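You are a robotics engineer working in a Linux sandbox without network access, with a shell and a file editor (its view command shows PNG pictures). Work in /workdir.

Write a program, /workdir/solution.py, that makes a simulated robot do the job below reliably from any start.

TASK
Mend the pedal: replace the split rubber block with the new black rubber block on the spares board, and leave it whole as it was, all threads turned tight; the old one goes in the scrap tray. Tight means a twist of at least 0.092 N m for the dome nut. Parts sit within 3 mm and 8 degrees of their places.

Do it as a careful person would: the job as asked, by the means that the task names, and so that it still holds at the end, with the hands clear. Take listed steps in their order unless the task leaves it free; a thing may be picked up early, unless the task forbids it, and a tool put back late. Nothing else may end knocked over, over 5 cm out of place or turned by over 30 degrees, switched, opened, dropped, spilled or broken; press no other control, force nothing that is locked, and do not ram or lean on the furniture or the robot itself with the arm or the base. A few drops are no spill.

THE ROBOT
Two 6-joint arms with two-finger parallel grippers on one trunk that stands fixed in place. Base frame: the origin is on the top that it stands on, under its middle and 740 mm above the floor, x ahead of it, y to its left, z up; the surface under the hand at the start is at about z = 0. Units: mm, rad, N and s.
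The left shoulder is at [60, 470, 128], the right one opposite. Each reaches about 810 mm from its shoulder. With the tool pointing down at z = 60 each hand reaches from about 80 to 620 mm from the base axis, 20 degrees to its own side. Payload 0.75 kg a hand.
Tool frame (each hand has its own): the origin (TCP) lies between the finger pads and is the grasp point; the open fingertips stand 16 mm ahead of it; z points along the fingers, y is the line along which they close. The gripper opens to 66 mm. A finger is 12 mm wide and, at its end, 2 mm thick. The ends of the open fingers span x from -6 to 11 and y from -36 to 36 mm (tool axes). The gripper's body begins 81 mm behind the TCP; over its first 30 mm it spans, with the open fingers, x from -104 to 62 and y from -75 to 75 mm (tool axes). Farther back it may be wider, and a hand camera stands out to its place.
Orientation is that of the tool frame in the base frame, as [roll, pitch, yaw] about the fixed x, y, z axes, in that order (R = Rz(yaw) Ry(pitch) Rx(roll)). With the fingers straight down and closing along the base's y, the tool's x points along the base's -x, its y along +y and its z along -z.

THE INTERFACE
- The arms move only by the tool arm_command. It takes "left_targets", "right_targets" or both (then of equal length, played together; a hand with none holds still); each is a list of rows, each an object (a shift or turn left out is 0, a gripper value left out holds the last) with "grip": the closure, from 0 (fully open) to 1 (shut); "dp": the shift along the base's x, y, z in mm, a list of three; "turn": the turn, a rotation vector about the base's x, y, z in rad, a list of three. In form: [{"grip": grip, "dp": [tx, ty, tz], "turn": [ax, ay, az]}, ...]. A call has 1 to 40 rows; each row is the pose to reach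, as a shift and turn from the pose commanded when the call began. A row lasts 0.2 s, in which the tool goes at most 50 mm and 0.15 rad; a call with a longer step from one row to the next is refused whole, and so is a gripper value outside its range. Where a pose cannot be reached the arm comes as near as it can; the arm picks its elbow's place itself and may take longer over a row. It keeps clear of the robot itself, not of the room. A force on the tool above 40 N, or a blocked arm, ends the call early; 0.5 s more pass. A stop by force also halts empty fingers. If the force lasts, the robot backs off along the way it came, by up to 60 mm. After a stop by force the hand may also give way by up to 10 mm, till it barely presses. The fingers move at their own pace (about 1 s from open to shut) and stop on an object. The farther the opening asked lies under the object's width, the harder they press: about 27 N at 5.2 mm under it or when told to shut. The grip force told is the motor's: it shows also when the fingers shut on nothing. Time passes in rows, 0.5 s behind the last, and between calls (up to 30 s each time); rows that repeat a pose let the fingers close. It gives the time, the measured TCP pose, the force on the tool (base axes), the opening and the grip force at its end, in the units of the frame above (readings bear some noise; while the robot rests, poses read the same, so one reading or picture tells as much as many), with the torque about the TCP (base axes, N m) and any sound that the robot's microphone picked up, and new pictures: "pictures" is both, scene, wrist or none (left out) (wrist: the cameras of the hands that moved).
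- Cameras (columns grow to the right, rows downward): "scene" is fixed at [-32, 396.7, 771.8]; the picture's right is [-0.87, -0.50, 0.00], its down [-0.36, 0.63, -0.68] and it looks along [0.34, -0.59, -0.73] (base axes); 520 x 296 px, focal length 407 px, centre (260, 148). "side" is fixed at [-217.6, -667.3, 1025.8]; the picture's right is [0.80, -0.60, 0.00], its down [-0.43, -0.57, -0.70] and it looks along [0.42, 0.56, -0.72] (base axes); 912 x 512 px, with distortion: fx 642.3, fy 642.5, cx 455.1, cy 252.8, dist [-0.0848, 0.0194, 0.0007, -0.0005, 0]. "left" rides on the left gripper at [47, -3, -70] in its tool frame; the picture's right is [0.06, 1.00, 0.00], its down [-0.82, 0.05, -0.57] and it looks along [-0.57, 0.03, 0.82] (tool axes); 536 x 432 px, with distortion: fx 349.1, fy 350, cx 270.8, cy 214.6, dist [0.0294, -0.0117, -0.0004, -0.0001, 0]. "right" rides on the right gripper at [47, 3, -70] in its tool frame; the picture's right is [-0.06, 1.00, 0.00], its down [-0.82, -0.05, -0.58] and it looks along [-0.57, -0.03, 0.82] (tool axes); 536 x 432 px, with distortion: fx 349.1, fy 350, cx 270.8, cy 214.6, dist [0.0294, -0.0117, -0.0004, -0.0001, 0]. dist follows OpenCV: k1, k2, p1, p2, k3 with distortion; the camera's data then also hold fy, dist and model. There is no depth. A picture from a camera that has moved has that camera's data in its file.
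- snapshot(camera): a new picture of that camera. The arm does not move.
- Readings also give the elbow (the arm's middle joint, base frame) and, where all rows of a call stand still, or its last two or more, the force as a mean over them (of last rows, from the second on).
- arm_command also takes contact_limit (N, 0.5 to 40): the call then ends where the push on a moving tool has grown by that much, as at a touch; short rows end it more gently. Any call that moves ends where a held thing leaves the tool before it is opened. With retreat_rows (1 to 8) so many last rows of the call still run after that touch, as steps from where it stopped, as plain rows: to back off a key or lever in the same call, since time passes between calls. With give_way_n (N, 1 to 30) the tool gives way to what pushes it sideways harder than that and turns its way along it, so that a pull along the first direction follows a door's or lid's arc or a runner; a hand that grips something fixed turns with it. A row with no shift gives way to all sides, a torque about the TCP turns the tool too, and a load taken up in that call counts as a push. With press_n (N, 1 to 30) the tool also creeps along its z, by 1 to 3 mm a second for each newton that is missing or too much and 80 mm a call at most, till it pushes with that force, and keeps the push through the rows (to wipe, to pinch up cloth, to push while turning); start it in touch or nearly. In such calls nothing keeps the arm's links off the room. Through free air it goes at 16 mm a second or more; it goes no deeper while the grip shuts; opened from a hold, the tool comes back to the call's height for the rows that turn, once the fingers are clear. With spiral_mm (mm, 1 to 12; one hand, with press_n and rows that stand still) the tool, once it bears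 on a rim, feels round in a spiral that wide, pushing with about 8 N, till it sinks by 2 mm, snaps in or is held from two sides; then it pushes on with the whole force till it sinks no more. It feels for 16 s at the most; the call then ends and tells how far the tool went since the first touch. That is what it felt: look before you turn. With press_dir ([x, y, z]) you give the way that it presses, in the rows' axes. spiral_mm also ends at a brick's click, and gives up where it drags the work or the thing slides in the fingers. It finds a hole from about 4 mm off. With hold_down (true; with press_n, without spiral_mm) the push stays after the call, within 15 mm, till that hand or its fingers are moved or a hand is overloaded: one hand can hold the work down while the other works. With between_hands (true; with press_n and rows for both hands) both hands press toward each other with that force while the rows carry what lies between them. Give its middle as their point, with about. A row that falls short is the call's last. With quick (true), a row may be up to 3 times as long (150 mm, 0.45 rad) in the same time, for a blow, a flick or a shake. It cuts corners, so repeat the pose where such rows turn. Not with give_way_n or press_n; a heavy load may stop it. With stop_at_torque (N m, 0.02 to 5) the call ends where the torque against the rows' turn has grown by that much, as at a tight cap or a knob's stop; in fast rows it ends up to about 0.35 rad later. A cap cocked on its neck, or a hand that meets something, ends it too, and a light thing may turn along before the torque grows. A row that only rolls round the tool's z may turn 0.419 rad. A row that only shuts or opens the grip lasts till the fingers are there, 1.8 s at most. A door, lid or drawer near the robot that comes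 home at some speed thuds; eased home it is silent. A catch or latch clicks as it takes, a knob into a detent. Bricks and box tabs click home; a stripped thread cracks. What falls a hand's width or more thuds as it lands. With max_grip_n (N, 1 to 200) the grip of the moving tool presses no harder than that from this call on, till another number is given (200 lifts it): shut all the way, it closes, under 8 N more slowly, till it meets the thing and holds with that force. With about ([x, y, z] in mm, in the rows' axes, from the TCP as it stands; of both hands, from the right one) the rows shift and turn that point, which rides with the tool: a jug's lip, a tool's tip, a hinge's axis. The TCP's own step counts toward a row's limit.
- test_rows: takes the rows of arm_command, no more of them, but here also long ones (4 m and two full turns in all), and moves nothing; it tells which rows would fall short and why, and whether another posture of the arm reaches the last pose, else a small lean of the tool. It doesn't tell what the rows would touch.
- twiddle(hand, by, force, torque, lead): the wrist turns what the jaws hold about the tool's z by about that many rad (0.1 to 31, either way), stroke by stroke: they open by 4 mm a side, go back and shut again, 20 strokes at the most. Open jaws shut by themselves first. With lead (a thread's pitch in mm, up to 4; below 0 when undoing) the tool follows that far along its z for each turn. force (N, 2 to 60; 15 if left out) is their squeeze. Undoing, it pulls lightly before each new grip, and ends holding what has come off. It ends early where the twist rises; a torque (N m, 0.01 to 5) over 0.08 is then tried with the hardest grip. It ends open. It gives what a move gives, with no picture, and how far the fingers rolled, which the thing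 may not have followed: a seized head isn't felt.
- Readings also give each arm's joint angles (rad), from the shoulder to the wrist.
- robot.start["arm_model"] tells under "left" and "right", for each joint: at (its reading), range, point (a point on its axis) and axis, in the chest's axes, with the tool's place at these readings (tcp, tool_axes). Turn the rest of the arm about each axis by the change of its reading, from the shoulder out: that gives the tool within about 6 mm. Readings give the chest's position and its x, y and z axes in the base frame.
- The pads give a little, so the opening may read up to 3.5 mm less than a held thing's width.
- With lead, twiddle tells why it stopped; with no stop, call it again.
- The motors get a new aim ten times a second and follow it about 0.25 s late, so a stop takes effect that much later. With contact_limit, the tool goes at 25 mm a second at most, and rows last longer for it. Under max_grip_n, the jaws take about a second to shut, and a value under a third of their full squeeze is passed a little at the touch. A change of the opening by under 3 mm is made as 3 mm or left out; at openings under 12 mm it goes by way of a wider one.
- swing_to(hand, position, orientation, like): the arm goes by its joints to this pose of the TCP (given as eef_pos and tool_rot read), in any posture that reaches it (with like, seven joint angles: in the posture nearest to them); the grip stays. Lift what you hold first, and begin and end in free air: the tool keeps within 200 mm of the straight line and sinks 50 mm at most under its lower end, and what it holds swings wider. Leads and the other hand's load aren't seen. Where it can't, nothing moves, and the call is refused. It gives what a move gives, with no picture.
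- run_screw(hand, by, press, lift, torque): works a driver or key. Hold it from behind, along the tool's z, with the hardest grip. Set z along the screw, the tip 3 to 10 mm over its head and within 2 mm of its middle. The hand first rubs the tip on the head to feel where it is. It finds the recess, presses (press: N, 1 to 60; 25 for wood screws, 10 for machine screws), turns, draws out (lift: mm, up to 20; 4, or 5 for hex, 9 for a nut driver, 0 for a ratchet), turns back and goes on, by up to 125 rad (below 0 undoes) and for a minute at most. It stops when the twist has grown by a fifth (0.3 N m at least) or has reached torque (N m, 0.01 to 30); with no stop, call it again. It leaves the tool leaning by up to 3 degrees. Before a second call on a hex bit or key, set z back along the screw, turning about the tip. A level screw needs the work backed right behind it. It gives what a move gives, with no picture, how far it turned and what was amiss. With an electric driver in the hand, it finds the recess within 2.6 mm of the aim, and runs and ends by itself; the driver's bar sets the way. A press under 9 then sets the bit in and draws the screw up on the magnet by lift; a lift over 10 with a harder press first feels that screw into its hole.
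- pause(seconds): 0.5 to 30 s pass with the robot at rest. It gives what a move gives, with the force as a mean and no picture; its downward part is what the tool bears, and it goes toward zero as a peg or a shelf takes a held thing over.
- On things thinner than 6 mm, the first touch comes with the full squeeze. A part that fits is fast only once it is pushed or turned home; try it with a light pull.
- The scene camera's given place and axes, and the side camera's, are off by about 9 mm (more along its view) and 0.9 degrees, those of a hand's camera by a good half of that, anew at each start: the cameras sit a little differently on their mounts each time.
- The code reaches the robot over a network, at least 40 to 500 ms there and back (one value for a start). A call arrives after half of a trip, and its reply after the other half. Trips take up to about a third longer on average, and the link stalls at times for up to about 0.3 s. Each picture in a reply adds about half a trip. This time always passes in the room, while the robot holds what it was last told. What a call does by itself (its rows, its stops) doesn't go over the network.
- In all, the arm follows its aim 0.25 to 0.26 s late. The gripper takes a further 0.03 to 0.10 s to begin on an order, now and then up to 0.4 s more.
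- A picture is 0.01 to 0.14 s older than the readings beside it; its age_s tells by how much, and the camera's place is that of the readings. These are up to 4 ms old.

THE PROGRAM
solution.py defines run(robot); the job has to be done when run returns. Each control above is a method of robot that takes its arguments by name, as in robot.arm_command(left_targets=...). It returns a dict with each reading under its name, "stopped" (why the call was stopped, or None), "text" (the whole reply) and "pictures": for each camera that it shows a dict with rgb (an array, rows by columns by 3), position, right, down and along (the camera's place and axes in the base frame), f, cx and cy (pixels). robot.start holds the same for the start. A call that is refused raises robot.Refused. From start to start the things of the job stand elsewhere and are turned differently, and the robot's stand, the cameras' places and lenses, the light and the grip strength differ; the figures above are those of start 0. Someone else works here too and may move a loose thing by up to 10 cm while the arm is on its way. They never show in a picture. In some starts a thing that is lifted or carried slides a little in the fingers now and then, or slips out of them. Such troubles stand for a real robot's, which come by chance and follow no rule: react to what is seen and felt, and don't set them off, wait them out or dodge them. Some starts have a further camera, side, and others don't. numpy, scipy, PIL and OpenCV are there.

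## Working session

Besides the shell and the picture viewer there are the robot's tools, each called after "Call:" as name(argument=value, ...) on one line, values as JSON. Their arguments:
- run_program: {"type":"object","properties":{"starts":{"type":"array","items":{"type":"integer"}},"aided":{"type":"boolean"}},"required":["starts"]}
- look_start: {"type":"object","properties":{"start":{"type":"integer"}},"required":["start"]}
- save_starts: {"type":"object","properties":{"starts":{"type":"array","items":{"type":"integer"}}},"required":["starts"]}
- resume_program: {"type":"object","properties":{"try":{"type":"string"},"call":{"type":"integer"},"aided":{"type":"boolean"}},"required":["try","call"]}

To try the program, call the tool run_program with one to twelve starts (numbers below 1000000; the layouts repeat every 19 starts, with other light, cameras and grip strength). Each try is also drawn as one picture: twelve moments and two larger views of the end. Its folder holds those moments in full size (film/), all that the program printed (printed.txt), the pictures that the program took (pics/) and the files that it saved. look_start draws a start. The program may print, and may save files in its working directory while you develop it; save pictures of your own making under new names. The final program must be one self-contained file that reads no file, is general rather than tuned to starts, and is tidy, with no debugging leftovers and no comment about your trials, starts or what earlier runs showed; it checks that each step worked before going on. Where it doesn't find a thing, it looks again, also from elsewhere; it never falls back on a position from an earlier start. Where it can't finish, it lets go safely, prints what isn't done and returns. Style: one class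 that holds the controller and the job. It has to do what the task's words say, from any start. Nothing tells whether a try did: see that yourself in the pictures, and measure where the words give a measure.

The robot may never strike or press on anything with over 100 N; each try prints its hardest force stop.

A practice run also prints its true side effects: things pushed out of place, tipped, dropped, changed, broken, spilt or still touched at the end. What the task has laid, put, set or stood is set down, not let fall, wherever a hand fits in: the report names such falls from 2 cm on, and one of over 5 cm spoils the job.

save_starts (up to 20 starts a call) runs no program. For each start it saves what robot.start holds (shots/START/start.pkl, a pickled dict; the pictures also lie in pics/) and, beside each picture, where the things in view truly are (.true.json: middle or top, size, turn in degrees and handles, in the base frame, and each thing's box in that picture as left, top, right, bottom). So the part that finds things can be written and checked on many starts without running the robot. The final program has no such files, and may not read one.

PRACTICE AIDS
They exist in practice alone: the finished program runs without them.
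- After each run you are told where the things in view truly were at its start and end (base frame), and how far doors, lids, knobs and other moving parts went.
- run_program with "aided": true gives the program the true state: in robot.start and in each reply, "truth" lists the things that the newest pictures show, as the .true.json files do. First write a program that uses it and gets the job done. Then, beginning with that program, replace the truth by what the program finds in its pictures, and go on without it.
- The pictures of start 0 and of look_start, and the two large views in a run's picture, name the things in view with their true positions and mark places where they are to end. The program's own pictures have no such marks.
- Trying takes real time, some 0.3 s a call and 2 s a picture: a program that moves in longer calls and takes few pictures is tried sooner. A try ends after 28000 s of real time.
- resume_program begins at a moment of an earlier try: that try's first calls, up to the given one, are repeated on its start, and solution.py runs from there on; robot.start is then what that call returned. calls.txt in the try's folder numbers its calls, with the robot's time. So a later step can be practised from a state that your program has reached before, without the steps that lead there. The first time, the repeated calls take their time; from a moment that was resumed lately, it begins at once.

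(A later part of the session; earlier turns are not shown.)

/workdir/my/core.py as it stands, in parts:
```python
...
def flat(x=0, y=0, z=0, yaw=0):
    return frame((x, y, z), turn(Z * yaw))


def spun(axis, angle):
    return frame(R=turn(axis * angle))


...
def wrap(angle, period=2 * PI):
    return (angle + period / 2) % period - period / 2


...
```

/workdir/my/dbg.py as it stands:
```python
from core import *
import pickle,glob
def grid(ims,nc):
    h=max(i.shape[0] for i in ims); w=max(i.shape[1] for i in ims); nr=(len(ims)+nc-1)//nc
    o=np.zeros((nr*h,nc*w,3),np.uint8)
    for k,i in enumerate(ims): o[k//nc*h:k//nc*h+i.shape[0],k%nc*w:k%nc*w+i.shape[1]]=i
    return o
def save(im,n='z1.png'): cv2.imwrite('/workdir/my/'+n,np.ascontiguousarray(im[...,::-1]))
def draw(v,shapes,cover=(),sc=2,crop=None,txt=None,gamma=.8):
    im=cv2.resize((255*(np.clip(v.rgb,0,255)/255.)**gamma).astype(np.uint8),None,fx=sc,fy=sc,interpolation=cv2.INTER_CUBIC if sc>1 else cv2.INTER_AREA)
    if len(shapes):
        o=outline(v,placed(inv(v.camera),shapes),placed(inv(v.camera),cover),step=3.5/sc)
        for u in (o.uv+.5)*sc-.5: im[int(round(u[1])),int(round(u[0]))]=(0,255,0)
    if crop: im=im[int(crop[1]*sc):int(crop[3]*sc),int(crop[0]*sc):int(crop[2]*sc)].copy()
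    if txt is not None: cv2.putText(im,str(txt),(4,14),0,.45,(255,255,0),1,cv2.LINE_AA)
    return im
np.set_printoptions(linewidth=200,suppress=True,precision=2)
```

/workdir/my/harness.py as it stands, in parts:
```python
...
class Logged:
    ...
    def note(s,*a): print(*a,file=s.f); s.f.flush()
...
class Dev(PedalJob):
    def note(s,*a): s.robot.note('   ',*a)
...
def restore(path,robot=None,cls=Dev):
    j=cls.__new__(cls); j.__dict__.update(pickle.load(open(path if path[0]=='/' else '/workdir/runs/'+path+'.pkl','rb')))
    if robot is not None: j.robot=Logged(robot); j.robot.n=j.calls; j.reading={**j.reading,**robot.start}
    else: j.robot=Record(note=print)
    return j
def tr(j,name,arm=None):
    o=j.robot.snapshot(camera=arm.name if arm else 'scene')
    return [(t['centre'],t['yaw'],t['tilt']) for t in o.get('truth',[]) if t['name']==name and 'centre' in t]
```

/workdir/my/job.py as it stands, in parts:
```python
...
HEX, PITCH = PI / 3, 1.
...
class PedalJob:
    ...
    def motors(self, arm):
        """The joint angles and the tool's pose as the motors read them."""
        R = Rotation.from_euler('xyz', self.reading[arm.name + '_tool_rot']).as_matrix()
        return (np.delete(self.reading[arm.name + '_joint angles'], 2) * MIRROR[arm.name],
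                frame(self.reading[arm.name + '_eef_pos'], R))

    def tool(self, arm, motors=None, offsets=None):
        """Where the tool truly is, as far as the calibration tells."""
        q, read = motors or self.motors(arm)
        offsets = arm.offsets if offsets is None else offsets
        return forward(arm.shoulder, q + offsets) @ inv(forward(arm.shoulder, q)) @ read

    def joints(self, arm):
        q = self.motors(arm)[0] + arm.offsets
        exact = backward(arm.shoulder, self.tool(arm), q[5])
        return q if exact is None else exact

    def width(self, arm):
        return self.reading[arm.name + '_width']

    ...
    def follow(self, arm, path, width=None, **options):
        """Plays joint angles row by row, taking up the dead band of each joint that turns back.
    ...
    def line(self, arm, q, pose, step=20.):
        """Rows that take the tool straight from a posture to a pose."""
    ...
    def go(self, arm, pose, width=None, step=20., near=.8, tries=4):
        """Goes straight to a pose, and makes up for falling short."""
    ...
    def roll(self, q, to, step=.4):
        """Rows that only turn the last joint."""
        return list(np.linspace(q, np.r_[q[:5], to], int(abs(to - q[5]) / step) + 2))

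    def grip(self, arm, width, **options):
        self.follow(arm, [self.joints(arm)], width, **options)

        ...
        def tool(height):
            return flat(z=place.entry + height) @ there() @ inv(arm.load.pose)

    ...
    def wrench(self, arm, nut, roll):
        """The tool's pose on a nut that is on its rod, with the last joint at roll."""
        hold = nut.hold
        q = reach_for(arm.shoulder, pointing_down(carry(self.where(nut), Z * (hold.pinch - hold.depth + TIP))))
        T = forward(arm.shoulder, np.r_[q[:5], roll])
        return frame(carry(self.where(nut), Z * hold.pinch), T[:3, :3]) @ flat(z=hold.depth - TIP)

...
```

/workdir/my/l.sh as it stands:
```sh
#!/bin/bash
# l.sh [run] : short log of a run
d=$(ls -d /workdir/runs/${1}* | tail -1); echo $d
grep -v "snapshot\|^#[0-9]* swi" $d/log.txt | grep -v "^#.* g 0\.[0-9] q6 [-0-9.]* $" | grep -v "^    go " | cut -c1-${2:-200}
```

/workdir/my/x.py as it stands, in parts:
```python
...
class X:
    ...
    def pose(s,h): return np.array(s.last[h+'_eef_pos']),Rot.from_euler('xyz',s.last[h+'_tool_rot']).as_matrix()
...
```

```bash
cd /workdir; my/l.sh 016 330 | grep -v "r1 \| cal "
```

```text
/workdir/runs/016_start4
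#330 arm r r6  t 596.2 p [236.9, 11.2, 151.8] F [0.6, 4.9, 6.2] Tz -0.04 w 10.8 g 31.9 q6 -2.82 
    lower [-1.63  0.8   6.66  0.34 -0.03 -0.02] [0.6, 4.9, 6.2]
    [([123.0, 80.0, 8.0], -61.0, 0), ([241.0, 1.0, 141.0], 142.0, 1)]
#332 arm r r24 {'stop_at_torque': 0.06} t 603.4 p [238.0, 9.8, 150.8] F [1.1, 0.6, 0.7] Tz 0.01 w 10.8 g 32.0 q6 2.845 
    [([123.0, 80.0, 8.0], -61.0, 0), ([243.0, -1.0, 140.0], 178.0, 1)] [ 0.13 -0.84  2.65  0.01  0.01  0.61]
#340 arm r r19 {'stop_at_torque': 0.06} t 616.4 p [237.5, 8.8, 146.3] F [-1.0, -0.3, 0.5] Tz 0.0 w 10.8 g 31.7 q6 2.852 
    0 0.835503909122019 128.51449609087797 [([243.0, 0.0, 137.0], -123.0, 0)] [([243.0, 34.0, 67.0], -90.0, 0)]
#348 arm r r19 {'stop_at_torque': 0.06} t 628.5 p [237.7, 7.8, 144.1] F [0.3, 0.3, 1.4] Tz 0.03 w 11.2 g 31.7 q6 2.852 
    1 0.8311378162371018 127.68335827464087 [([243.0, 0.0, 136.0], -63.0, 0)] [([243.0, 34.0, 67.0], -90.0, 0)]
#355 arm r r19 {'stop_at_torque': 0.06} t 640.9 p [237.4, 10.3, 145.5] F [0.7, 3.0, 0.3] Tz 0.02 w 10.8 g 31.9 q6 2.848 
    2 0.8358966545812883 126.84746162005958 [([243.0, 0.0, 135.0], -3.0, 0)] [([243.0, 34.0, 67.0], -90.0, 0)]
#362 arm r r19 {'stop_at_torque': 0.06} t 652.6 p [237.6, 9.2, 143.6] F [0.6, 1.9, -0.2] Tz 0.02 w 10.8 g 32.4 q6 2.854 
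    3 0.8348635106624592 126.01259810939712 [([243.0, 0.0, 134.0], 57.0, 0)] [([243.0, 34.0, 67.0], -90.0, 0)]
#368 arm r r39 {'stop_at_torque': 0.06} t 667.2 p [237.5, 9.2, 143.2] F [-0.7, 0.8, 0.3] Tz 0.02 w 10.8 g 31.7 q6 2.852 
    4 0.8304523638335315 125.18214574556359 [([243.0, 0.0, 134.0], 117.0, 0)] [([243.0, 34.0, 67.0], -91.0, 0)]
#376 arm r r39 {'stop_at_torque': 0.06} t 683.6 p [237.5, 9.4, 142.2] F [0.7, 3.0, 1.1] Tz 0.01 w 10.8 g 31.5 q6 2.85 
    5 0.833431678654503 124.34871406690908 [([243.0, 0.0, 133.0], 177.0, 0)] [([243.0, 34.0, 67.0], -91.0, 0)]
#382 arm r r39 {'stop_at_torque': 0.06} t 698.3 p [237.6, 9.5, 141.5] F [1.9, 4.9, 6.7] Tz 0.02 w 10.8 g 32.0 q6 2.854 
    6 0.8332175988311655 123.51549646807791 [([243.0, 0.0, 132.0], -123.0, 0)] [([243.0, 34.0, 67.0], -91.0, 0)]
#389 arm r r39 {'stop_at_torque': 0.06} t 708.5 p [238.7, 9.0, 139.7] F [-0.2, 2.0, 1.5] Tz -0.05 w 10.8 g 31.8 q6 -1.772 stopped in row 6 (right hand): the torque grew by the amount asked; the commanded pose is now the measured one
    7 0.09901751705903515 123.41647895101887 [([243.0, 0.0, 132.0], -158.0, 0)] [([243.0, 34.0, 67.0], -91.0, 0)]
MARK snug after call 391
#392 arm r r5  t 710.5 p [238.6, 9.0, 139.7] F [0.8, 0.2, -0.4] Tz 0.01 w 10.8 g 31.8 q6 -1.744 
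    0 lag 0.011999999999999789 [([243.0, 0.0, 132.0], -160.0, 0)] [([243.0, 34.0, 67.0], -91.0, 0)]
#395 arm r r5  t 712.6 p [238.6, 8.9, 139.7] F [0.4, 1.4, 5.8] Tz 0.01 w 10.8 g 32.0 q6 -1.703 
    1 lag 0.010999999999999899 [([243.0, 0.0, 132.0], -162.0, 0)] [([243.0, 34.0, 67.0], -91.0, 0)]
#398 arm r r5  t 714.7 p [238.6, 8.9, 139.8] F [-0.5, -0.3, 1.0] Tz 0.01 w 10.8 g 32.0 q6 -1.66 
    2 lag 0.007999999999999785 [([243.0, 0.0, 132.0], -164.0, 0)] [([243.0, 34.0, 67.0], -91.0, 0)]
#401 arm r r5  t 716.7 p [238.6, 8.8, 139.8] F [-1.3, -1.1, 0.6] Tz 0.03 w 10.8 g 31.9 q6 -1.628 
    3 lag 0.015999999999999792 [([243.0, 0.0, 132.0], -166.0, 0)] [([243.0, 34.0, 67.0], -91.0, 0)]
#404 arm r r5  t 718.7 p [238.6, 8.8, 139.8] F [0.3, 2.5, 2.9] Tz 0.02 w 10.8 g 32.2 q6 -1.583 
    4 lag 0.010999999999999899 [([243.0, 0.0, 132.0], -169.0, 0)] [([243.0, 34.0, 67.0], -91.0, 0)]
#407 arm r r5  t 720.7 p [238.5, 8.8, 139.8] F [-1.6, -2.7, -0.4] Tz 0.04 w 10.8 g 31.8 q6 -1.539 
    5 lag 0.006999999999999895 [([243.0, 0.0, 132.0], -171.0, 0)] [([243.0, 34.0, 67.0], -91.0, 0)]
#410 arm r r5  t 722.8 p [238.5, 8.7, 139.8] F [1.2, 3.4, 2.5] Tz 0.02 w 10.8 g 32.4 q6 -1.499 
    6 lag 0.007000000000000117 [([243.0, 0.0, 132.0], -173.0, 0)] [([243.0, 34.0, 67.0], -91.0, 0)]
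#413 arm r r5  t 724.8 p [238.4, 8.7, 139.8] F [1.2, 3.3, 2.4] Tz 0.0 w 10.8 g 31.7 q6 -1.463 
    7 lag 0.010999999999999899 [([243.0, 0.0, 132.0], -175.0, 0)] [([243.0, 34.0, 67.0], -91.0, 0)]
#416 arm r r5  t 726.9 p [238.5, 8.7, 139.7] F [0.6, 2.2, 3.1] Tz 0.05 w 10.8 g 32.4 q6 -1.422 
    8 lag 0.009999999999999787 [([243.0, 0.0, 132.0], -178.0, 0)] [([243.0, 34.0, 67.0], -91.0, 0)]
#419 arm r r5  t 728.8 p [238.4, 8.6, 139.7] F [-0.2, 2.1, 1.8] Tz 0.03 w 10.8 g 32.0 q6 -1.377 
    9 lag 0.0050000000000001155 [([243.0, 0.0, 132.0], 180.0, 0)] [([243.0, 34.0, 67.0], -91.0, 0)]
#422 arm r r5  t 730.8 p [238.4, 8.6, 139.7] F [0.1, 1.9, 2.4] Tz 0.03 w 10.8 g 31.8 q6 -1.342 
    10 lag 0.010000000000000231 [([243.0, 0.0, 132.0], 178.0, 0)] [([243.0, 34.0, 67.0], -91.0, 0)]
#425 arm r r5  t 732.9 p [238.3, 8.6, 139.7] F [0.5, 3.0, 1.5] Tz 0.05 w 10.8 g 32.6 q6 -1.3 
    11 lag 0.008000000000000007 [([243.0, 0.0, 132.0], 176.0, 0)] [([243.0, 34.0, 67.0], -91.0, 0)]
#428 arm r r5  t 734.9 p [238.3, 8.6, 139.7] F [1.1, 2.3, 2.3] Tz 0.05 w 10.8 g 32.7 q6 -1.26 
    12 lag 0.007999999999999785 [([243.0, 0.0, 132.0], 173.0, 0)] [([243.0, 34.0, 67.0], -91.0, 0)]
#431 arm r r5  t 736.9 p [238.2, 8.5, 139.8] F [-0.4, -1.1, -1.3] Tz 0.0 w 10.8 g 31.9 q6 -1.215 
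    13 lag 0.0029999999999998916 [([243.0, 0.0, 132.0], 171.0, 0)] [([243.0, 34.0, 67.0], -91.0, 0)]
```

```bash
cd /workdir; cat > solution.py <<'E'
import sys; sys.path.insert(0,'/workdir/my')
from harness import *
def run(robot):
    j=restore('016_start4/snug',robot)
    nut=j.nuts[0]; a=j.arms[1]
    j.grip(a,22); nut.pose[2,3]=124.5; j.go(a,j.wrench(a,nut,j.joints(a)[5])); j.grip(a,0)
    for k in range(46):
        q=j.joints(a); q[5]+=(a.aim-j.motors(a)[0])[5]*0; j.follow(a,j.roll(q,q[5]+.08,.041)+[q+np.eye(6)[5]*.08]*2)
        j.note(k,'q6',j.motors(a)[0][5],'lag',round((a.aim-j.motors(a)[0])[5],3),'Tz',j.reading['right_wrist_torque'][2],'w',j.width(a),j.reading['right_gripper_force'],(tr(j,'dome nut',a)[1:],tr(j,'pedal holder',a)) if k%3==0 else '', j.reading['text'].split('\n')[-1][-60:])
        if j.width(a)>12.2: break
E
```

```text
(no output)
```

Call:
resume_program(try="016_start4", call=391, aided=true)

```text
start 4: the program crashed; ended at 757 s after 44 calls; force stops 0; side effects: pd nut1 is still touched; picture: runs/017_start4/film.png
truly, at the start (base frame, mm): pedal holder middle [243.0, 34.0, 67.0], turned -91.0 degrees; black rubber block middle [243.0, 68.0, 88.0], turned -91.0 degrees; black rubber block middle [364.0, 129.0, 33.0], turned 45.0 degrees; pedal end plate middle [243.0, 34.0, 126.0], turned -91.0 degrees; dome nut middle [243.0, 68.0, 132.0], turned -91.0 degrees; dome nut middle [242.0, 0.0, 132.0], turned -91.0 degrees; split rubber block middle [242.0, 0.0, 88.0], turned -91.0 degrees; scrap tray top [290.0, -138.0, 4.0], turned -80.0 degrees; scrap tray middle [290.0, -138.0, 15.0], turned -80.0 degrees; spares board middle [243.0, 216.0, 16.0], turned -83.0 degrees; pedal leaflet middle [538.0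, -8.0, 133.0], turned -82.0 degrees; folded orange t-shirt middle [359.0, 457.0, 31.0], turned -89.0 degrees; folded orange t-shirt middle [368.0, 462.0, 10.0], turned -91.0 degrees
truly, at the end (base frame, mm): pedal holder middle [243.0, 34.0, 67.0], turned -90.0 degrees; black rubber block middle [243.0, 68.0, 88.0], turned -90.0 degrees; black rubber block middle [243.0, 0.0, 88.0], turned 89.0 degrees; pedal end plate middle [244.0, 34.0, 126.0], turned -91.0 degrees; dome nut middle [123.0, 80.0, 8.0], turned -61.0 degrees; dome nut middle [243.0, 0.0, 132.0], turned 124.0 degrees; split rubber block middle [290.0, -138.0, 37.0], turned -125.0 degrees; scrap tray top [290.0, -138.0, 4.0], turned -80.0 degrees; scrap tray middle [290.0, -138.0, 15.0], turned -80.0 degrees; spares board middle [243.0, 216.0, 16.0], turned -83.0 degrees; folded orange t-shirt middle [359.0, 457.0, 31.0], turned -89.0 degrees; pedal leaflet middle [538.0, -8.0, 133.0], turned -82.0 degrees; folded orange t-shirt middle [368.0, 462.0, 10.0], turned -91.0 degrees; blue shorts middle [622.0, 417.0, 34.0], its own corners (two of the hem, then the upper outer ends) [[573.0, 425.0, 1.0], [580.0, 306.0, 1.0], [687.0, 295.0, 4.0], [713.0, 443.0, 3.0]], the middle of its top edge [642.0, 338.0, 1.0], 18% lying open
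Traceback (most recent call last):
  File "solution.py", line 8, in run
    q=j.joints(a); q[5]+=(a.aim-j.motors(a)[0])[5]*0; j.follow(a,j.roll(q,q[5]+.08,.041)+[q+np.eye(6)[5]*.08]*2)
                                                      ~~~~~~~~^^^^^^^^^^^^^^^^^^^^^^^^^^^^^^^^^^^^^^^^^^^^^^^^^^
  File "/workdir/my/job.py", line 142, in follow
    raise RuntimeError(f'the {arm.name} arm was stopped: {stopped}')
RuntimeError: the right arm was stopped: stopped in row 5 (right hand): the held thing left the tool; the commanded pose is now the measured one
```

```bash
cd /workdir; grep -v "^#" runs/017_start4/log.txt | sed 's/chest axes.*//' | cut -c1-170; grep "^#" runs/017_start4/log.txt | grep -i "heard\|sound\|crack\|stopped" | cut -c1-250
```

```text
    go [ 0.13  0.16 -0.16 -0.01 -0.15 -0.28] lag [  1. -15.  -4.   2.   0.  10.]
    0 q6 -1.703 lag 0.011 Tz 0.02 w 10.8 31.7 ([([243.0, 0.0, 132.0], -162.0, 0)], [([243.0, 34.0, 67.0], -91.0, 0)]) st axes: [[1.0, 0.0, 0.0], [0.0, 1.0, 0.0], [0.0, 0.
    1 q6 -1.627 lag 0.015 Tz 0.05 w 10.8 32.1  st axes: [[1.0, 0.0, 0.0], [0.0, 1.0, 0.0], [0.0, 0.0, 1.0]]
    2 q6 -1.541 lag 0.009 Tz 0.01 w 10.8 31.5  st axes: [[1.0, 0.0, 0.0], [0.0, 1.0, 0.0], [0.0, 0.0, 1.0]]
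    3 q6 -1.464 lag 0.012 Tz 0.04 w 10.8 32.0 ([([243.0, 0.0, 132.0], -176.0, 0)], [([243.0, 34.0, 67.0], -91.0, 0)]) st axes: [[1.0, 0.0, 0.0], [0.0, 1.0, 0.0], [0.0, 0.
    4 q6 -1.386 lag 0.014 Tz 0.03 w 10.8 31.8  st axes: [[1.0, 0.0, 0.0], [0.0, 1.0, 0.0], [0.0, 0.0, 1.0]]
    5 q6 -1.306 lag 0.014 Tz 0.04 w 10.8 32.3  st axes: [[1.0, 0.0, 0.0], [0.0, 1.0, 0.0], [0.0, 0.0, 1.0]]
    6 q6 -1.223 lag 0.011 Tz 0.08 w 10.8 32.1 ([([243.0, 0.0, 132.0], 171.0, 0)], [([243.0, 34.0, 67.0], -91.0, 0)]) st axes: [[1.0, 0.0, 0.0], [0.0, 1.0, 0.0], [0.0, 0.0
    7 q6 -1.143 lag 0.011 Tz 0.1 w 10.8 32.2  st axes: [[1.0, 0.0, 0.0], [0.0, 1.0, 0.0], [0.0, 0.0, 1.0]]
    8 q6 -1.068 lag 0.016 Tz 0.13 w 11.2 32.0  st axes: [[1.0, 0.0, 0.0], [0.0, 1.0, 0.0], [0.0, 0.0, 1.0]]
    9 q6 -0.988 lag 0.016 Tz 0.14 w 11.2 32.1 ([([242.0, 0.0, 132.0], 160.0, 0)], [([243.0, 34.0, 67.0], -91.0, 0)]) st axes: [[1.0, 0.0, 0.0], [0.0, 1.0, 0.0], [0.0, 0.0
    10 q6 -0.911 lag 0.019 Tz 0.16 w 11.2 32.8  st axes: [[1.0, 0.0, 0.0], [0.0, 1.0, 0.0], [0.0, 0.0, 1.0]]
    11 q6 -0.827 lag 0.015 Tz 0.22 w 11.2 31.9  st axes: [[1.0, 0.0, 0.0], [0.0, 1.0, 0.0], [0.0, 0.0, 1.0]]
    12 q6 -0.747 lag 0.015 Tz 0.17 w 11.5 31.9 ([([242.0, 0.0, 132.0], 152.0, 0)], [([243.0, 34.0, 67.0], -91.0, 0)]) st axes: [[1.0, 0.0, 0.0], [0.0, 1.0, 0.0], [0.0, 0.
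    13 q6 -0.67 lag 0.018 Tz 0.2 w 11.5 32.1  st axes: [[1.0, 0.0, 0.0], [0.0, 1.0, 0.0], [0.0, 0.0, 1.0]]
    14 q6 -0.588 lag 0.016 Tz 0.15 w 11.9 31.8  st axes: [[1.0, 0.0, 0.0], [0.0, 1.0, 0.0], [0.0, 0.0, 1.0]]
    15 q6 -0.511 lag 0.019 Tz 0.2 w 11.9 32.2 ([([242.0, 0.0, 132.0], 146.0, 0)], [([243.0, 34.0, 67.0], -91.0, 0)]) st axes: [[1.0, 0.0, 0.0], [0.0, 1.0, 0.0], [0.0, 0.0
    16 q6 -0.422 lag 0.01 Tz 0.14 w 11.2 32.1  st axes: [[1.0, 0.0, 0.0], [0.0, 1.0, 0.0], [0.0, 0.0, 1.0]]
    17 q6 -0.346 lag 0.014 Tz 0.21 w 11.2 31.8  st axes: [[1.0, 0.0, 0.0], [0.0, 1.0, 0.0], [0.0, 0.0, 1.0]]
    18 q6 -0.269 lag 0.017 Tz 0.18 w 11.5 32.6 ([([242.0, 0.0, 132.0], 128.0, 0)], [([243.0, 34.0, 67.0], -91.0, 0)]) st axes: [[1.0, 0.0, 0.0], [0.0, 1.0, 0.0], [0.0, 0.
    19 q6 -0.187 lag 0.015 Tz 0.23 w 11.5 32.1  st axes: [[1.0, 0.0, 0.0], [0.0, 1.0, 0.0], [0.0, 0.0, 1.0]]
    20 q6 -0.106 lag 0.014 Tz 0.14 w 11.9 32.1  st axes: [[1.0, 0.0, 0.0], [0.0, 1.0, 0.0], [0.0, 0.0, 1.0]]
    21 q6 -0.021 lag 0.009 Tz 0.05 w 11.2 32.6 ([([242.0, 0.0, 132.0], 128.0, 0)], [([243.0, 34.0, 67.0], -91.0, 0)]) st axes: [[1.0, 0.0, 0.0], [0.0, 1.0, 0.0], [0.0, 0.
    22 q6 0.065 lag 0.003 Tz -0.01 w 6.6 32.1  st axes: [[1.0, 0.0, 0.0], [0.0, 1.0, 0.0], [0.0, 0.0, 1.0]]
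    23 q6 0.141 lag 0.007 Tz 0.06 w 4.9 31.6  st axes: [[1.0, 0.0, 0.0], [0.0, 1.0, 0.0], [0.0, 0.0, 1.0]]
#435 arm r r5  t 756.5 p [232.5, 1.9, 144.8] F [-0.6, -0.7, 6.2] Tz 0.0 w 0.0 g 25.1 q6 0.23 stopped in row 5 (right hand): the held thing left the tool; the commanded pose is now the measured one
```

```bash
cd /workdir; cat > solution.py <<'E'
import sys; sys.path.insert(0,'/workdir/my')
from harness import *
def run(robot):
    j=restore('016_start4/snug',robot)
    nut=j.nuts[0]; a=j.arms[1]
    j.grip(a,22); nut.pose[2,3]=124.; j.go(a,j.wrench(a,nut,j.joints(a)[5])@flat(-3)); j.grip(a,0)
    def tz():
        return [j.robot.r.pause(seconds=1.)['right_wrist_torque'][2] for _ in range(4)]
    j.note(tz(),j.robot.r.pause(seconds=1.)['text'])
    for k in range(26):
        T=j.tool(a)@flat(3)@spun(Z,.08)@flat(-3)
        j.follow(a,j.line(a,j.joints(a),T))
        j.note(k,'q6',j.motors(a)[0][5],'lag',round((a.aim-j.motors(a)[0])[5],3),'Tz',tz(),'w',j.width(a),j.reading['right_wrist_force'],tr(j,'dome nut',a)[1:])
        if j.width(a)>12.2 or j.width(a)<10: break
E
```

```text
(no output)
```

Call:
resume_program(try="016_start4", call=391, aided=true)

```text
start 4: the program ran to its end; ended at 870 s after 125 calls; force stops 0; side effects: pd nut1 is still touched; picture: runs/018_start4/film.png
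truly, at the start (base frame, mm): pedal holder middle [243.0, 34.0, 67.0], turned -91.0 degrees; black rubber block middle [243.0, 68.0, 88.0], turned -91.0 degrees; black rubber block middle [364.0, 129.0, 33.0], turned 45.0 degrees; pedal end plate middle [243.0, 34.0, 126.0], turned -91.0 degrees; dome nut middle [243.0, 68.0, 132.0], turned -91.0 degrees; dome nut middle [242.0, 0.0, 132.0], turned -91.0 degrees; split rubber block middle [242.0, 0.0, 88.0], turned -91.0 degrees; scrap tray top [290.0, -138.0, 4.0], turned -80.0 degrees; scrap tray middle [290.0, -138.0, 15.0], turned -80.0 degrees; spares board middle [243.0, 216.0, 16.0], turned -83.0 degrees; pedal leaflet middle [538.0, -8.0, 133.0], turned -82.0 degrees; folded orange t-shirt middle [359.0, 457.0, 31.0], turned -89.0 degrees; folded orange t-shirt middle [368.0, 462.0, 10.0], turned -91.0 degrees
truly, at the end (base frame, mm): pedal holder middle [243.0, 34.0, 67.0], turned -91.0 degrees; black rubber block middle [243.0, 68.0, 88.0], turned -91.0 degrees; black rubber block middle [243.0, 1.0, 88.0], turned 89.0 degrees; pedal end plate middle [244.0, 34.0, 126.0], turned -91.0 degrees; dome nut middle [123.0, 80.0, 8.0], turned -61.0 degrees; dome nut middle [243.0, 0.0, 132.0], turned 135.0 degrees; split rubber block middle [290.0, -138.0, 37.0], turned -125.0 degrees; scrap tray top [290.0, -138.0, 4.0], turned -80.0 degrees; scrap tray middle [290.0, -138.0, 15.0], turned -80.0 degrees; spares board middle [243.0, 216.0, 16.0], turned -83.0 degrees; folded orange t-shirt middle [359.0, 457.0, 31.0], turned -89.0 degrees; pedal leaflet middle [538.0, -8.0, 133.0], turned -82.0 degrees; folded orange t-shirt middle [368.0, 462.0, 10.0], turned -91.0 degrees; blue shorts middle [622.0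, 417.0, 34.0], its own corners (two of the hem, then the upper outer ends) [[573.0, 425.0, 1.0], [580.0, 306.0, 1.0], [687.0, 295.0, 4.0], [713.0, 443.0, 3.0]], the middle of its top edge [642.0, 338.0, 1.0], 18% lying open
```

```bash
cd /workdir; grep -v "^#\|^left\|^chest\|^right" runs/018_start4/log.txt | cut -c1-170; grep "^#" runs/018_start4/log.txt | grep -i "heard\|sound\|crack\|stopped" | cut -c1-250
```

```text
    go [-1.07  0.6   1.11  0.17 -0.16  0.04] lag [  6. -19.   2.   5.   2.  10.]
    go [ 1.48 -0.51  1.01  0.05 -0.26 -0.19] lag [  4. -22.   6.  -3.  -4.  12.]
    go [-0.12  0.31  0.95  0.22  0.12 -0.19] lag [ -0. -23.   4.  -2.  -5.  14.]
    go [0.19 0.11 0.65 0.23 0.13 0.04] lag [ -2. -24.   3.   4.  -7.  12.]
    [-0.01, 0.0, 0.01, 0.0] t: 722.8
    0 q6 -1.689 lag 0.014 Tz [0.01, 0.03, 0.02, 0.01] w 11.2 [-2.2, -6.7, -0.6] [([243.0, 0.0, 132.0], -163.0, 0)]
    1 q6 -1.606 lag 0.011 Tz [0.01, 0.0, 0.0, 0.04] w 11.2 [-1.4, -4.3, 0.3] [([243.0, 0.0, 132.0], -167.0, 0)]
    2 q6 -1.531 lag 0.016 Tz [0.03, 0.05, 0.02, 0.03] w 11.2 [0.1, -1.2, 0.2] [([243.0, 0.0, 132.0], -172.0, 0)]
    3 q6 -1.449 lag 0.014 Tz [-0.01, 0.04, 0.03, 0.03] w 11.2 [-1.3, -2.6, 1.4] [([243.0, 0.0, 132.0], -176.0, 0)]
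    4 q6 -1.367 lag 0.011 Tz [0.0, -0.05, 0.01, 0.02] w 11.2 [-0.4, 0.2, 2.7] [([243.0, 0.0, 132.0], 179.0, 0)]
    5 q6 -1.288 lag 0.012 Tz [0.04, 0.02, 0.01, 0.03] w 11.2 [-0.9, -0.9, -0.5] [([243.0, 0.0, 132.0], 175.0, 0)]
    6 q6 -1.215 lag 0.019 Tz [0.03, 0.03, 0.07, 0.01] w 11.2 [0.0, -2.9, -0.8] [([243.0, 0.0, 132.0], 171.0, 0)]
    7 q6 -1.136 lag 0.02 Tz [0.08, 0.04, 0.03, 0.05] w 11.2 [-1.3, -5.1, 0.5] [([243.0, 0.0, 132.0], 166.0, 0)]
    8 q6 -1.052 lag 0.016 Tz [0.07, 0.03, 0.0, 0.05] w 11.2 [-1.7, -4.2, 1.3] [([243.0, 0.0, 132.0], 162.0, 0)]
    9 q6 -0.972 lag 0.015 Tz [0.06, 0.07, 0.08, 0.06] w 11.2 [-0.9, -3.5, 0.9] [([243.0, 0.0, 132.0], 158.0, 0)]
    10 q6 -0.885 lag 0.008 Tz [0.1, 0.08, 0.09, 0.07] w 11.2 [-1.3, -2.2, -0.5] [([243.0, 0.0, 132.0], 153.0, 0)]
    11 q6 -0.808 lag 0.011 Tz [0.1, 0.09, 0.07, 0.08] w 11.2 [-1.1, -3.0, 0.8] [([243.0, 0.0, 132.0], 149.0, 0)]
    12 q6 -0.724 lag 0.007 Tz [-0.02, 0.01, 0.03, 0.0] w 11.2 [-0.6, 2.1, 4.5] [([243.0, 0.0, 132.0], 143.0, 0)]
    13 q6 -0.658 lag 0.02 Tz [0.15, 0.1, 0.14, 0.14] w 11.2 [-1.0, -5.0, 0.0] [([243.0, 0.0, 132.0], 141.0, 0)]
    14 q6 -0.583 lag 0.025 Tz [0.12, 0.07, 0.1, 0.13] w 11.5 [-0.6, -2.6, 0.5] [([243.0, 0.0, 132.0], 138.0, 0)]
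    15 q6 -0.499 lag 0.02 Tz [0.18, 0.13, 0.18, 0.14] w 11.5 [-1.9, -5.7, -0.1] [([243.0, 0.0, 132.0], 138.0, 0)]
    16 q6 -0.421 lag 0.022 Tz [0.13, 0.09, 0.13, 0.12] w 11.9 [-1.3, -3.4, 0.5] [([243.0, 0.0, 132.0], 137.0, 0)]
    17 q6 -0.335 lag 0.015 Tz [0.1, 0.11, 0.08, 0.09] w 12.2 [0.3, -1.6, 0.1] [([243.0, 0.0, 132.0], 136.0, 0)]
    18 q6 -0.257 lag 0.017 Tz [0.11, 0.08, 0.05, 0.01] w 12.6 [-2.6, -5.8, -0.4] [([243.0, 0.0, 132.0], 135.0, 0)]
```

```bash
cd /workdir; grep "^#.* arm" runs/018_start4/log.txt | cut -c1-120 | tail -20
```

```text
#397 arm r r1  t 714.6 p [234.3, 9.6, 140.8] F [-1.9, -4.8, -0.2] Tz -0.01 w 11.2 g 32.2 q6 -1.768 
#398 arm r r2  t 723.8 p [234.2, 9.9, 141.0] F [-2.2, -6.7, -0.6] Tz 0.04 w 11.2 g 32.0 q6 -1.689 
#400 arm r r2  t 731.6 p [234.3, 10.2, 141.0] F [-1.4, -4.3, 0.3] Tz 0.04 w 11.2 g 31.6 q6 -1.606 
#402 arm r r1  t 739.2 p [234.4, 10.5, 140.9] F [0.1, -1.2, 0.2] Tz 0.07 w 11.2 g 31.6 q6 -1.531 
#404 arm r r2  t 747.1 p [234.6, 10.8, 140.8] F [-1.3, -2.6, 1.4] Tz 0.01 w 11.2 g 32.3 q6 -1.449 
#406 arm r r1  t 754.7 p [234.8, 11.1, 140.9] F [-0.4, 0.2, 2.7] Tz 0.05 w 11.2 g 31.4 q6 -1.367 
#408 arm r r2  t 762.5 p [234.9, 11.2, 140.8] F [-0.9, -0.9, -0.5] Tz 0.11 w 11.2 g 31.8 q6 -1.288 
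#410 arm r r1  t 770.1 p [235.0, 11.4, 140.8] F [0.0, -2.9, -0.8] Tz 0.1 w 11.2 g 31.9 q6 -1.215 
#412 arm r r2  t 777.8 p [235.2, 11.6, 140.8] F [-1.3, -5.1, 0.5] Tz 0.11 w 11.2 g 31.6 q6 -1.136 
#414 arm r r2  t 785.6 p [235.3, 11.7, 140.7] F [-1.7, -4.2, 1.3] Tz 0.18 w 11.2 g 31.7 q6 -1.052 
#416 arm r r2  t 793.5 p [235.5, 11.9, 140.7] F [-0.9, -3.5, 0.9] Tz 0.21 w 11.2 g 32.3 q6 -0.972 
#418 arm r r2  t 801.3 p [235.4, 12.2, 140.8] F [-1.3, -2.2, -0.5] Tz 0.05 w 11.2 g 31.9 q6 -0.885 
#420 arm r r2  t 809.1 p [235.6, 12.3, 140.8] F [-1.1, -3.0, 0.8] Tz 0.06 w 11.2 g 31.7 q6 -0.808 
#422 arm r r1  t 816.8 p [235.9, 12.5, 140.7] F [-0.6, 2.1, 4.5] Tz 0.03 w 11.2 g 32.4 q6 -0.724 
#424 arm r r1  t 824.4 p [236.3, 12.3, 140.5] F [-1.0, -5.0, 0.0] Tz 0.2 w 11.2 g 32.0 q6 -0.658 
#426 arm r r1  t 832.0 p [236.6, 12.2, 140.6] F [-0.6, -2.6, 0.5] Tz 0.24 w 11.5 g 31.9 q6 -0.583 
#428 arm r r2  t 839.8 p [237.1, 12.2, 140.5] F [-1.9, -5.7, -0.1] Tz 0.28 w 11.5 g 31.7 q6 -0.499 
#430 arm r r1  t 847.3 p [237.3, 12.3, 140.5] F [-1.3, -3.4, 0.5] Tz 0.22 w 11.9 g 31.6 q6 -0.421 
#432 arm r r1  t 854.8 p [237.5, 12.6, 140.1] F [0.3, -1.6, 0.1] Tz 0.18 w 12.2 g 31.5 q6 -0.335 
#434 arm r r2  t 862.7 p [237.3, 12.6, 140.2] F [-2.6, -5.8, -0.4] Tz 0.19 w 12.6 g 31.7 q6 -0.257 
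```

```bash
cd /workdir; cat > solution.py <<'E'
import sys; sys.path.insert(0,'/workdir/my')
from harness import *
def run(robot):
    j=restore('016_start4/snug',robot)
    nut=j.nuts[0]; a=j.arms[1]
    j.grip(a,22); nut.pose[2,3]=124.; j.go(a,j.wrench(a,nut,j.joints(a)[5]))
    for tq in (.06,.092,.11,.13,.15,.18,.22):
        j.reading=j.robot.twiddle(hand='right',by=1.5,force=60,torque=tq,lead=1.); j.note(tr(j,'dome nut',a)[1:],tr(j,'pedal holder',a))
E
```

```text
(no output)
```

Call:
resume_program(try="016_start4", call=391, aided=true)

```text
start 4: the program ran to its end; ended at 787 s after 26 calls; force stops 0; side effects: none; picture: runs/019_start4/film.png
truly, at the start (base frame, mm): pedal holder middle [243.0, 34.0, 67.0], turned -91.0 degrees; black rubber block middle [243.0, 68.0, 88.0], turned -91.0 degrees; black rubber block middle [364.0, 129.0, 33.0], turned 45.0 degrees; pedal end plate middle [243.0, 34.0, 126.0], turned -91.0 degrees; dome nut middle [243.0, 68.0, 132.0], turned -91.0 degrees; dome nut middle [242.0, 0.0, 132.0], turned -91.0 degrees; split rubber block middle [242.0, 0.0, 88.0], turned -91.0 degrees; scrap tray top [290.0, -138.0, 4.0], turned -80.0 degrees; scrap tray middle [290.0, -138.0, 15.0], turned -80.0 degrees; spares board middle [243.0, 216.0, 16.0], turned -83.0 degrees; pedal leaflet middle [538.0, -8.0, 133.0], turned -82.0 degrees; folded orange t-shirt middle [359.0, 457.0, 31.0], turned -89.0 degrees; folded orange t-shirt middle [368.0, 462.0, 10.0], turned -91.0 degrees
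truly, at the end (base frame, mm): pedal holder middle [243.0, 33.0, 67.0], turned -91.0 degrees; black rubber block middle [243.0, 68.0, 88.0], turned -91.0 degrees; black rubber block middle [243.0, 0.0, 88.0], turned 89.0 degrees; pedal end plate middle [244.0, 34.0, 126.0], turned -91.0 degrees; dome nut middle [123.0, 80.0, 8.0], turned -61.0 degrees; dome nut middle [242.0, -1.0, 132.0], turned 14.0 degrees; split rubber block middle [290.0, -138.0, 37.0], turned -125.0 degrees; scrap tray top [290.0, -138.0, 4.0], turned -80.0 degrees; scrap tray middle [290.0, -138.0, 15.0], turned -80.0 degrees; spares board middle [243.0, 216.0, 16.0], turned -83.0 degrees; folded orange t-shirt middle [359.0, 457.0, 31.0], turned -89.0 degrees; pedal leaflet middle [538.0, -8.0, 133.0], turned -82.0 degrees; folded orange t-shirt middle [368.0, 462.0, 10.0], turned -91.0 degrees; blue shorts middle [622.0, 417.0, 34.0], its own corners (two of the hem, then the upper outer ends) [[573.0, 425.0, 1.0], [580.0, 306.0, 1.0], [687.0, 295.0, 4.0], [713.0, 443.0, 3.0]], the middle of its top edge [642.0, 338.0, 1.0], 18% lying open
```

```bash
cd /workdir; grep -v "snapsh" runs/019_start4/log.txt | cut -c1-420
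```

```text
#392 arm r r1  t 709.9 p [238.9, 8.8, 140.0] F [1.2, 1.9, 1.8] Tz -0.01 w 22.0 g 0.0 q6 -1.777 
#393 arm r r1  t 710.8 p [238.3, 8.7, 140.3] F [-1.2, -3.5, -2.5] Tz 0.0 w 22.0 g 0.1 q6 -1.78 
    go [-0.68  0.46  0.95  0.03  0.13 -0.31] lag [  2.  -3. -10.   8.   7.   8.]
#394 arm r r1  t 711.6 p [236.9, 9.9, 143.2] F [-1.2, -4.7, -1.0] Tz 0.0 w 22.0 g 0.1 q6 -1.773 
    go [ 0.68 -0.77 -1.94 -0.11 -0.12  0.2 ] lag [ 2.  5. -6.  5.  2. 11.]
#395 arm r r1  t 712.5 p [236.7, 9.6, 142.2] F [0.5, 2.2, 2.0] Tz -0.02 w 22.0 g 0.0 q6 -1.778 
    go [ 0.89 -0.47 -0.96 -0.07 -0.19 -0.2 ] lag [ -0.  -2.  10.  -2. -10.   4.]
#396 arm r r1  t 713.3 p [237.4, 9.2, 140.3] F [0.4, 3.6, 0.9] Tz 0.0 w 22.0 g 0.0 q6 -1.778 
    go [ 0.21 -0.06  0.93 -0.   -0.09 -0.19] lag [ 1. -5.  9. -7. -7. 13.]
#397 twi r r0 {'hand': 'right', 'by': 1.5, 'force': 60, 'torque': 0.06, 'lead': 1.0} t 727.1 p [237.3, 9.1, 140.1] F [0.4, 1.5, 1.0] Tz -0.01 w 19.2 g 0.1 q6 -1.665 fingers rolled: 0.541 / strokes: 2 / stopped: the twist at the wrist rose to the torque asked for
    [([243.0, 0.0, 132.0], -164.0, 0)] [([243.0, 34.0, 67.0], -91.0, 0)]
#400 twi r r0 {'hand': 'right', 'by': 1.5, 'force': 60, 'torque': 0.092, 'lead': 1.0} t 740.6 p [237.6, 9.2, 140.0] F [1.4, 1.1, 1.1] Tz 0.03 w 18.5 g 0.0 q6 -1.492 fingers rolled: 0.576 / strokes: 2 / stopped: the twist at the wrist rose to the torque asked for
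    [([243.0, 0.0, 132.0], 159.0, 0)] [([243.0, 34.0, 67.0], -91.0, 0)]
#403 twi r r0 {'hand': 'right', 'by': 1.5, 'force': 60, 'torque': 0.11, 'lead': 1.0} t 747.6 p [237.1, 9.3, 140.3] F [0.7, 2.3, 1.1] Tz 0.01 w 21.0 g 0.1 q6 0.003 fingers rolled: 1.501 / strokes: 2
    [([243.0, 0.0, 132.0], 101.0, 0)] [([243.0, 34.0, 67.0], -91.0, 0)]
#406 twi r r0 {'hand': 'right', 'by': 1.5, 'force': 60, 'torque': 0.13, 'lead': 1.0} t 756.1 p [237.7, 9.0, 139.8] F [-0.4, -0.1, 0.4] Tz -0.01 w 18.9 g 0.1 q6 1.497 fingers rolled: 1.501 / strokes: 2
    [([242.0, 0.0, 131.0], 18.0, 0)] [([243.0, 34.0, 67.0], -91.0, 0)]
#409 twi r r0 {'hand': 'right', 'by': 1.5, 'force': 60, 'torque': 0.15, 'lead': 1.0} t 781.4 p [238.5, 18.5, 145.6] F [-0.3, -2.0, 0.4] Tz -0.01 w 0.0 g 25.1 q6 3.023 fingers rolled: 1.047 / strokes: 2 / stopped: the grip shut on nothing
    [([242.0, -1.0, 132.0], 14.0, 0)] [([243.0, 33.0, 67.0], -91.0, 0)]
#412 twi r r0 {'hand': 'right', 'by': 1.5, 'force': 60, 'torque': 0.18, 'lead': 1.0} t 784.1 p [238.5, 18.6, 145.5] F [-0.1, -0.5, -0.3] Tz 0.01 w 0.0 g 25.8 q6 3.023 fingers rolled: 0.0 / strokes: 0 / stopped: the jaws are shut, and hold nothing
    [([242.0, -1.0, 132.0], 14.0, 0)] [([243.0, 33.0, 67.0], -91.0, 0)]
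#415 twi r r0 {'hand': 'right', 'by': 1.5, 'force': 60, 'torque': 0.22, 'lead': 1.0} t 786.6 p [238.4, 18.7, 145.5] F [-0.1, -0.9, -0.3] Tz -0.02 w 0.0 g 24.6 q6 3.023 fingers rolled: 0.0 / strokes: 0 / stopped: the jaws are shut, and hold nothing
    [([242.0, -1.0, 132.0], 14.0, 0)] [([243.0, 33.0, 67.0], -91.0, 0)]
```

```bash
cd /workdir; cat > solution.py <<'E'
import sys; sys.path.insert(0,'/workdir/my')
from harness import *
def run(robot):
    j=restore('016_start4/snug',robot)
    nut=j.nuts[0]; a=j.arms[1]
    y0=tr(j,'dome nut',a)[1][1]; q0=j.joints(a)[5]
    j.grip(a,22); nut.pose[2,3]=124.; j.go(a,j.wrench(a,nut,q0))
    y=y0
    for way,n in ((1,18),(-1,14)):
      for k in range(n):
        r=q0+wrap(np.radians(y0-y),HEX)
        j.follow(a,j.roll(j.joints(a),r))
        if norm(gap(j.wrench(a,nut,r),j.tool(a))[:3])>1.2: j.go(a,j.wrench(a,nut,r),near=1.,tries=3)
        j.grip(a,0); out=[]
        for m in range(3):
            q=j.joints(a); j.follow(a,j.roll(q,q[5]+.09*way,.05)); out.append((j.reading['right_wrist_torque'][2],j.width(a)))
        F=j.reading['right_wrist_force']; j.grip(a,22)
        o=j.robot.snapshot(camera='right')['truth']; g=lambda n:[(t['centre'],t['yaw'],t['tilt']) for t in o if t['name']==n]
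        j.note(y,'->',g('dome nut')[-1],out,F,g('pedal end plate')); y=g('dome nut')[-1][1]
E
```

```text
(no output)
```

Call:
resume_program(try="016_start4", call=391, aided=true)

```text
start 4: the program ran to its end; ended at 968 s after 254 calls; force stops 0; side effects: none; picture: runs/020_start4/film.png
truly, at the start (base frame, mm): pedal holder middle [243.0, 34.0, 67.0], turned -91.0 degrees; black rubber block middle [243.0, 68.0, 88.0], turned -91.0 degrees; black rubber block middle [364.0, 129.0, 33.0], turned 45.0 degrees; pedal end plate middle [243.0, 34.0, 126.0], turned -91.0 degrees; dome nut middle [243.0, 68.0, 132.0], turned -91.0 degrees; dome nut middle [242.0, 0.0, 132.0], turned -91.0 degrees; split rubber block middle [242.0, 0.0, 88.0], turned -91.0 degrees; scrap tray top [290.0, -138.0, 4.0], turned -80.0 degrees; scrap tray middle [290.0, -138.0, 15.0], turned -80.0 degrees; spares board middle [243.0, 216.0, 16.0], turned -83.0 degrees; pedal leaflet middle [538.0, -8.0, 133.0], turned -82.0 degrees; folded orange t-shirt middle [359.0, 457.0, 31.0], turned -89.0 degrees; folded orange t-shirt middle [368.0, 462.0, 10.0], turned -91.0 degrees
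truly, at the end (base frame, mm): pedal holder middle [243.0, 34.0, 67.0], turned -91.0 degrees; black rubber block middle [242.0, 68.0, 88.0], turned -90.0 degrees; black rubber block middle [243.0, 0.0, 88.0], turned 90.0 degrees; pedal end plate middle [242.0, 33.0, 126.0], turned -90.0 degrees; dome nut middle [123.0, 80.0, 8.0], turned -61.0 degrees; dome nut middle [242.0, 0.0, 132.0], turned 149.0 degrees; split rubber block middle [290.0, -138.0, 37.0], turned -125.0 degrees; scrap tray top [290.0, -138.0, 4.0], turned -80.0 degrees; scrap tray middle [290.0, -138.0, 15.0], turned -80.0 degrees; spares board middle [243.0, 216.0, 16.0], turned -83.0 degrees; folded orange t-shirt middle [359.0, 457.0, 31.0], turned -89.0 degrees; pedal leaflet middle [538.0, -8.0, 133.0], turned -82.0 degrees; folded orange t-shirt middle [368.0, 462.0, 10.0], turned -91.0 degrees; blue shorts middle [622.0, 417.0, 34.0], its own corners (two of the hem, then the upper outer ends) [[573.0, 425.0, 1.0], [580.0, 306.0, 1.0], [687.0, 295.0, 4.0], [713.0, 443.0, 3.0]], the middle of its top edge [642.0, 338.0, 1.0], 18% lying open
```

```bash
cd /workdir; grep -v "^#\|  go " runs/020_start4/log.txt | sed 's/\.0,/,/g;s/\.0\]/]/g' | cut -c1-190; grep "^#" runs/020_start4/log.txt | grep -i "heard\|sound\|crack\|stopped" | cut -c1-250
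```

```text
    -158.0 -> ([243, 0, 132], -173, 0) [(-0.03, 11.2), (0.03, 11.2), (0.07, 11.2)] [-0.1, -1.2, -0.8] [([243, 34, 127], -91, 0)]
    -173.0 -> ([243, 0, 132], 173, 0) [(0.04, 10.8), (0, 10.8), (0.08, 10.8)] [-1, -2.7, -0.5] [([243, 34, 126], -91, 0)]
    173.0 -> ([243, 0, 132], 158, 0) [(0.04, 10.8), (0.06, 11.2), (0.04, 11.2)] [2.2, 3.6, 5.1] [([243, 34, 126], -91, 0)]
    158.0 -> ([243, 0, 132], 149, 0) [(0.22, 11.2), (0.24, 11.2), (0.28, 11.2)] [0.3, -3.3, -1.9] [([243, 34, 126], -91, 0)]
    149.0 -> ([242, 0, 132], 148, 0) [(0.23, 11.2), (0.25, 11.5), (0.24, 11.9)] [-0.6, -2.1, 0.3] [([243, 34, 126], -91, 0)]
    148.0 -> ([242, 0, 132], 146, 0) [(0.25, 11.2), (0.28, 11.5), (0.21, 11.9)] [-0.4, -0.4, -0.1] [([243, 34, 126], -91, 0)]
    146.0 -> ([242, 0, 132], 142, 0) [(0.03, 11.2), (0.29, 11.2), (0.25, 11.5)] [0.8, -0.3, 1] [([243, 34, 126], -91, 0)]
    142.0 -> ([242, 0, 132], 140, 0) [(0.23, 11.2), (0.25, 11.5), (0.19, 11.9)] [1.9, 3.9, 4.7] [([243, 34, 126], -91, 0)]
    140.0 -> ([242, 0, 132], 139, 0) [(0.21, 11.2), (0.2, 11.5), (0.22, 11.9)] [1.1, -2.6, -0.3] [([243, 34, 126], -91, 0)]
    139.0 -> ([242, 0, 132], 138, 0) [(0.24, 11.2), (0.22, 11.5), (0.25, 11.9)] [0.9, -1.8, 0.1] [([243, 34, 126], -91, 0)]
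    138.0 -> ([242, 0, 132], 137, 0) [(0.18, 11.2), (0.22, 11.5), (0.19, 11.9)] [-0.4, -4.6, -0.2] [([243, 34, 126], -91, 0)]
    137.0 -> ([242, 0, 132], 136, 0) [(0.28, 11.2), (0.28, 11.5), (0.25, 11.9)] [-0.5, -2.4, 0.1] [([243, 34, 126], -91, 0)]
    136.0 -> ([242, 0, 132], 136, 0) [(0.29, 11.2), (0.26, 11.5), (0.21, 11.9)] [-0.6, -1, 0.1] [([243, 34, 126], -91, 0)]
    136.0 -> ([242, 0, 132], 135, 0) [(0.23, 11.2), (0.26, 11.5), (0.18, 11.9)] [0.5, 0.3, 0.2] [([243, 34, 126], -91, 0)]
    135.0 -> ([242, 0, 132], 122, 0) [(0.13, 10.8), (0.11, 10.8), (0.13, 10.8)] [0.4, 1.4, 0.5] [([243, 33, 126], -91, 0)]
    122.0 -> ([242, 0, 132], 121, 0) [(0.23, 11.2), (0.24, 11.5), (0.26, 11.9)] [-1.5, -5.2, -0.5] [([243, 33, 126], -91, 0)]
    121.0 -> ([242, 0, 132], 108, 0) [(-0.01, 11.2), (0.01, 11.2), (0.14, 10.8)] [0.1, 1.1, -0.5] [([243, 33, 126], -91, 0)]
    108.0 -> ([242, 0, 132], 108, 0) [(0.23, 11.2), (0.24, 11.5), (0.23, 11.9)] [0.8, 3.7, 0.1] [([243, 33, 126], -91, 0)]
    108.0 -> ([242, 0, 132], 108, 0) [(-0.25, 11.2), (-0.31, 11.5), (-0.24, 11.9)] [-0.9, -0.4, -2.1] [([243, 33, 126], -91, 0)]
    108.0 -> ([242, 0, 132], 112, 0) [(-0.2, 11.2), (-0.3, 11.5), (-0.23, 11.9)] [-1.5, -3.9, 0.2] [([243, 33, 126], -91, 0)]
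    112.0 -> ([242, 0, 132], 113, 0) [(-0.28, 11.2), (-0.27, 11.5), (-0.2, 12.2)] [0.2, 0.8, 3.1] [([243, 33, 126], -90, 0)]
    113.0 -> ([242, 0, 132], 114, 0) [(-0.27, 11.2), (-0.28, 11.5), (-0.18, 11.9)] [2, -1.1, -0.3] [([243, 33, 126], -90, 0)]
    114.0 -> ([242, 0, 132], 125, 0) [(-0.22, 11.2), (-0.25, 11.5), (0, 11.2)] [0, 0.6, 3.1] [([243, 33, 126], -90, 0)]
    125.0 -> ([242, 0, 132], 127, 0) [(-0.23, 11.2), (-0.26, 11.5), (-0.25, 11.9)] [0.6, 1.2, -0.4] [([243, 33, 126], -90, 0)]
    127.0 -> ([242, 0, 132], 128, 0) [(-0.26, 11.2), (-0.3, 11.5), (-0.18, 11.9)] [0.3, -0.1, 0.5] [([243, 33, 126], -90, 0)]
    128.0 -> ([242, 0, 132], 129, 0) [(-0.19, 11.2), (-0.27, 11.5), (-0.2, 11.9)] [0.1, 1.1, -0.2] [([242, 33, 126], -90, 0)]
    129.0 -> ([242, 0, 132], 141, 0) [(-0.06, 10.8), (-0.26, 11.2), (-0.06, 11.2)] [1.3, 1.6, 3.1] [([242, 33, 126], -90, 0)]
    141.0 -> ([242, 0, 132], 142, 0) [(-0.19, 11.2), (-0.26, 11.5), (-0.25, 11.9)] [0.6, 0.9, -0.5] [([242, 33, 126], -90, 0)]
    142.0 -> ([242, 0, 132], 144, 0) [(-0.16, 11.2), (-0.26, 11.5), (-0.27, 11.9)] [0.9, 1.4, -0.6] [([242, 33, 126], -90, 0)]
    144.0 -> ([242, 0, 132], 145, 0) [(-0.25, 11.2), (-0.28, 11.5), (-0.24, 11.9)] [0.9, 0.9, -2.8] [([242, 33, 126], -90, 0)]
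    145.0 -> ([242, 0, 132], 147, 0) [(-0.19, 11.2), (-0.27, 11.5), (-0.24, 11.5)] [1.1, 3.5, -0.3] [([242, 33, 126], -90, 0)]
    147.0 -> ([242, 0, 132], 149, 0) [(-0.22, 11.2), (-0.21, 11.5), (-0.29, 11.9)] [0.4, 0.7, -0.4] [([242, 33, 126], -90, 0)]
```

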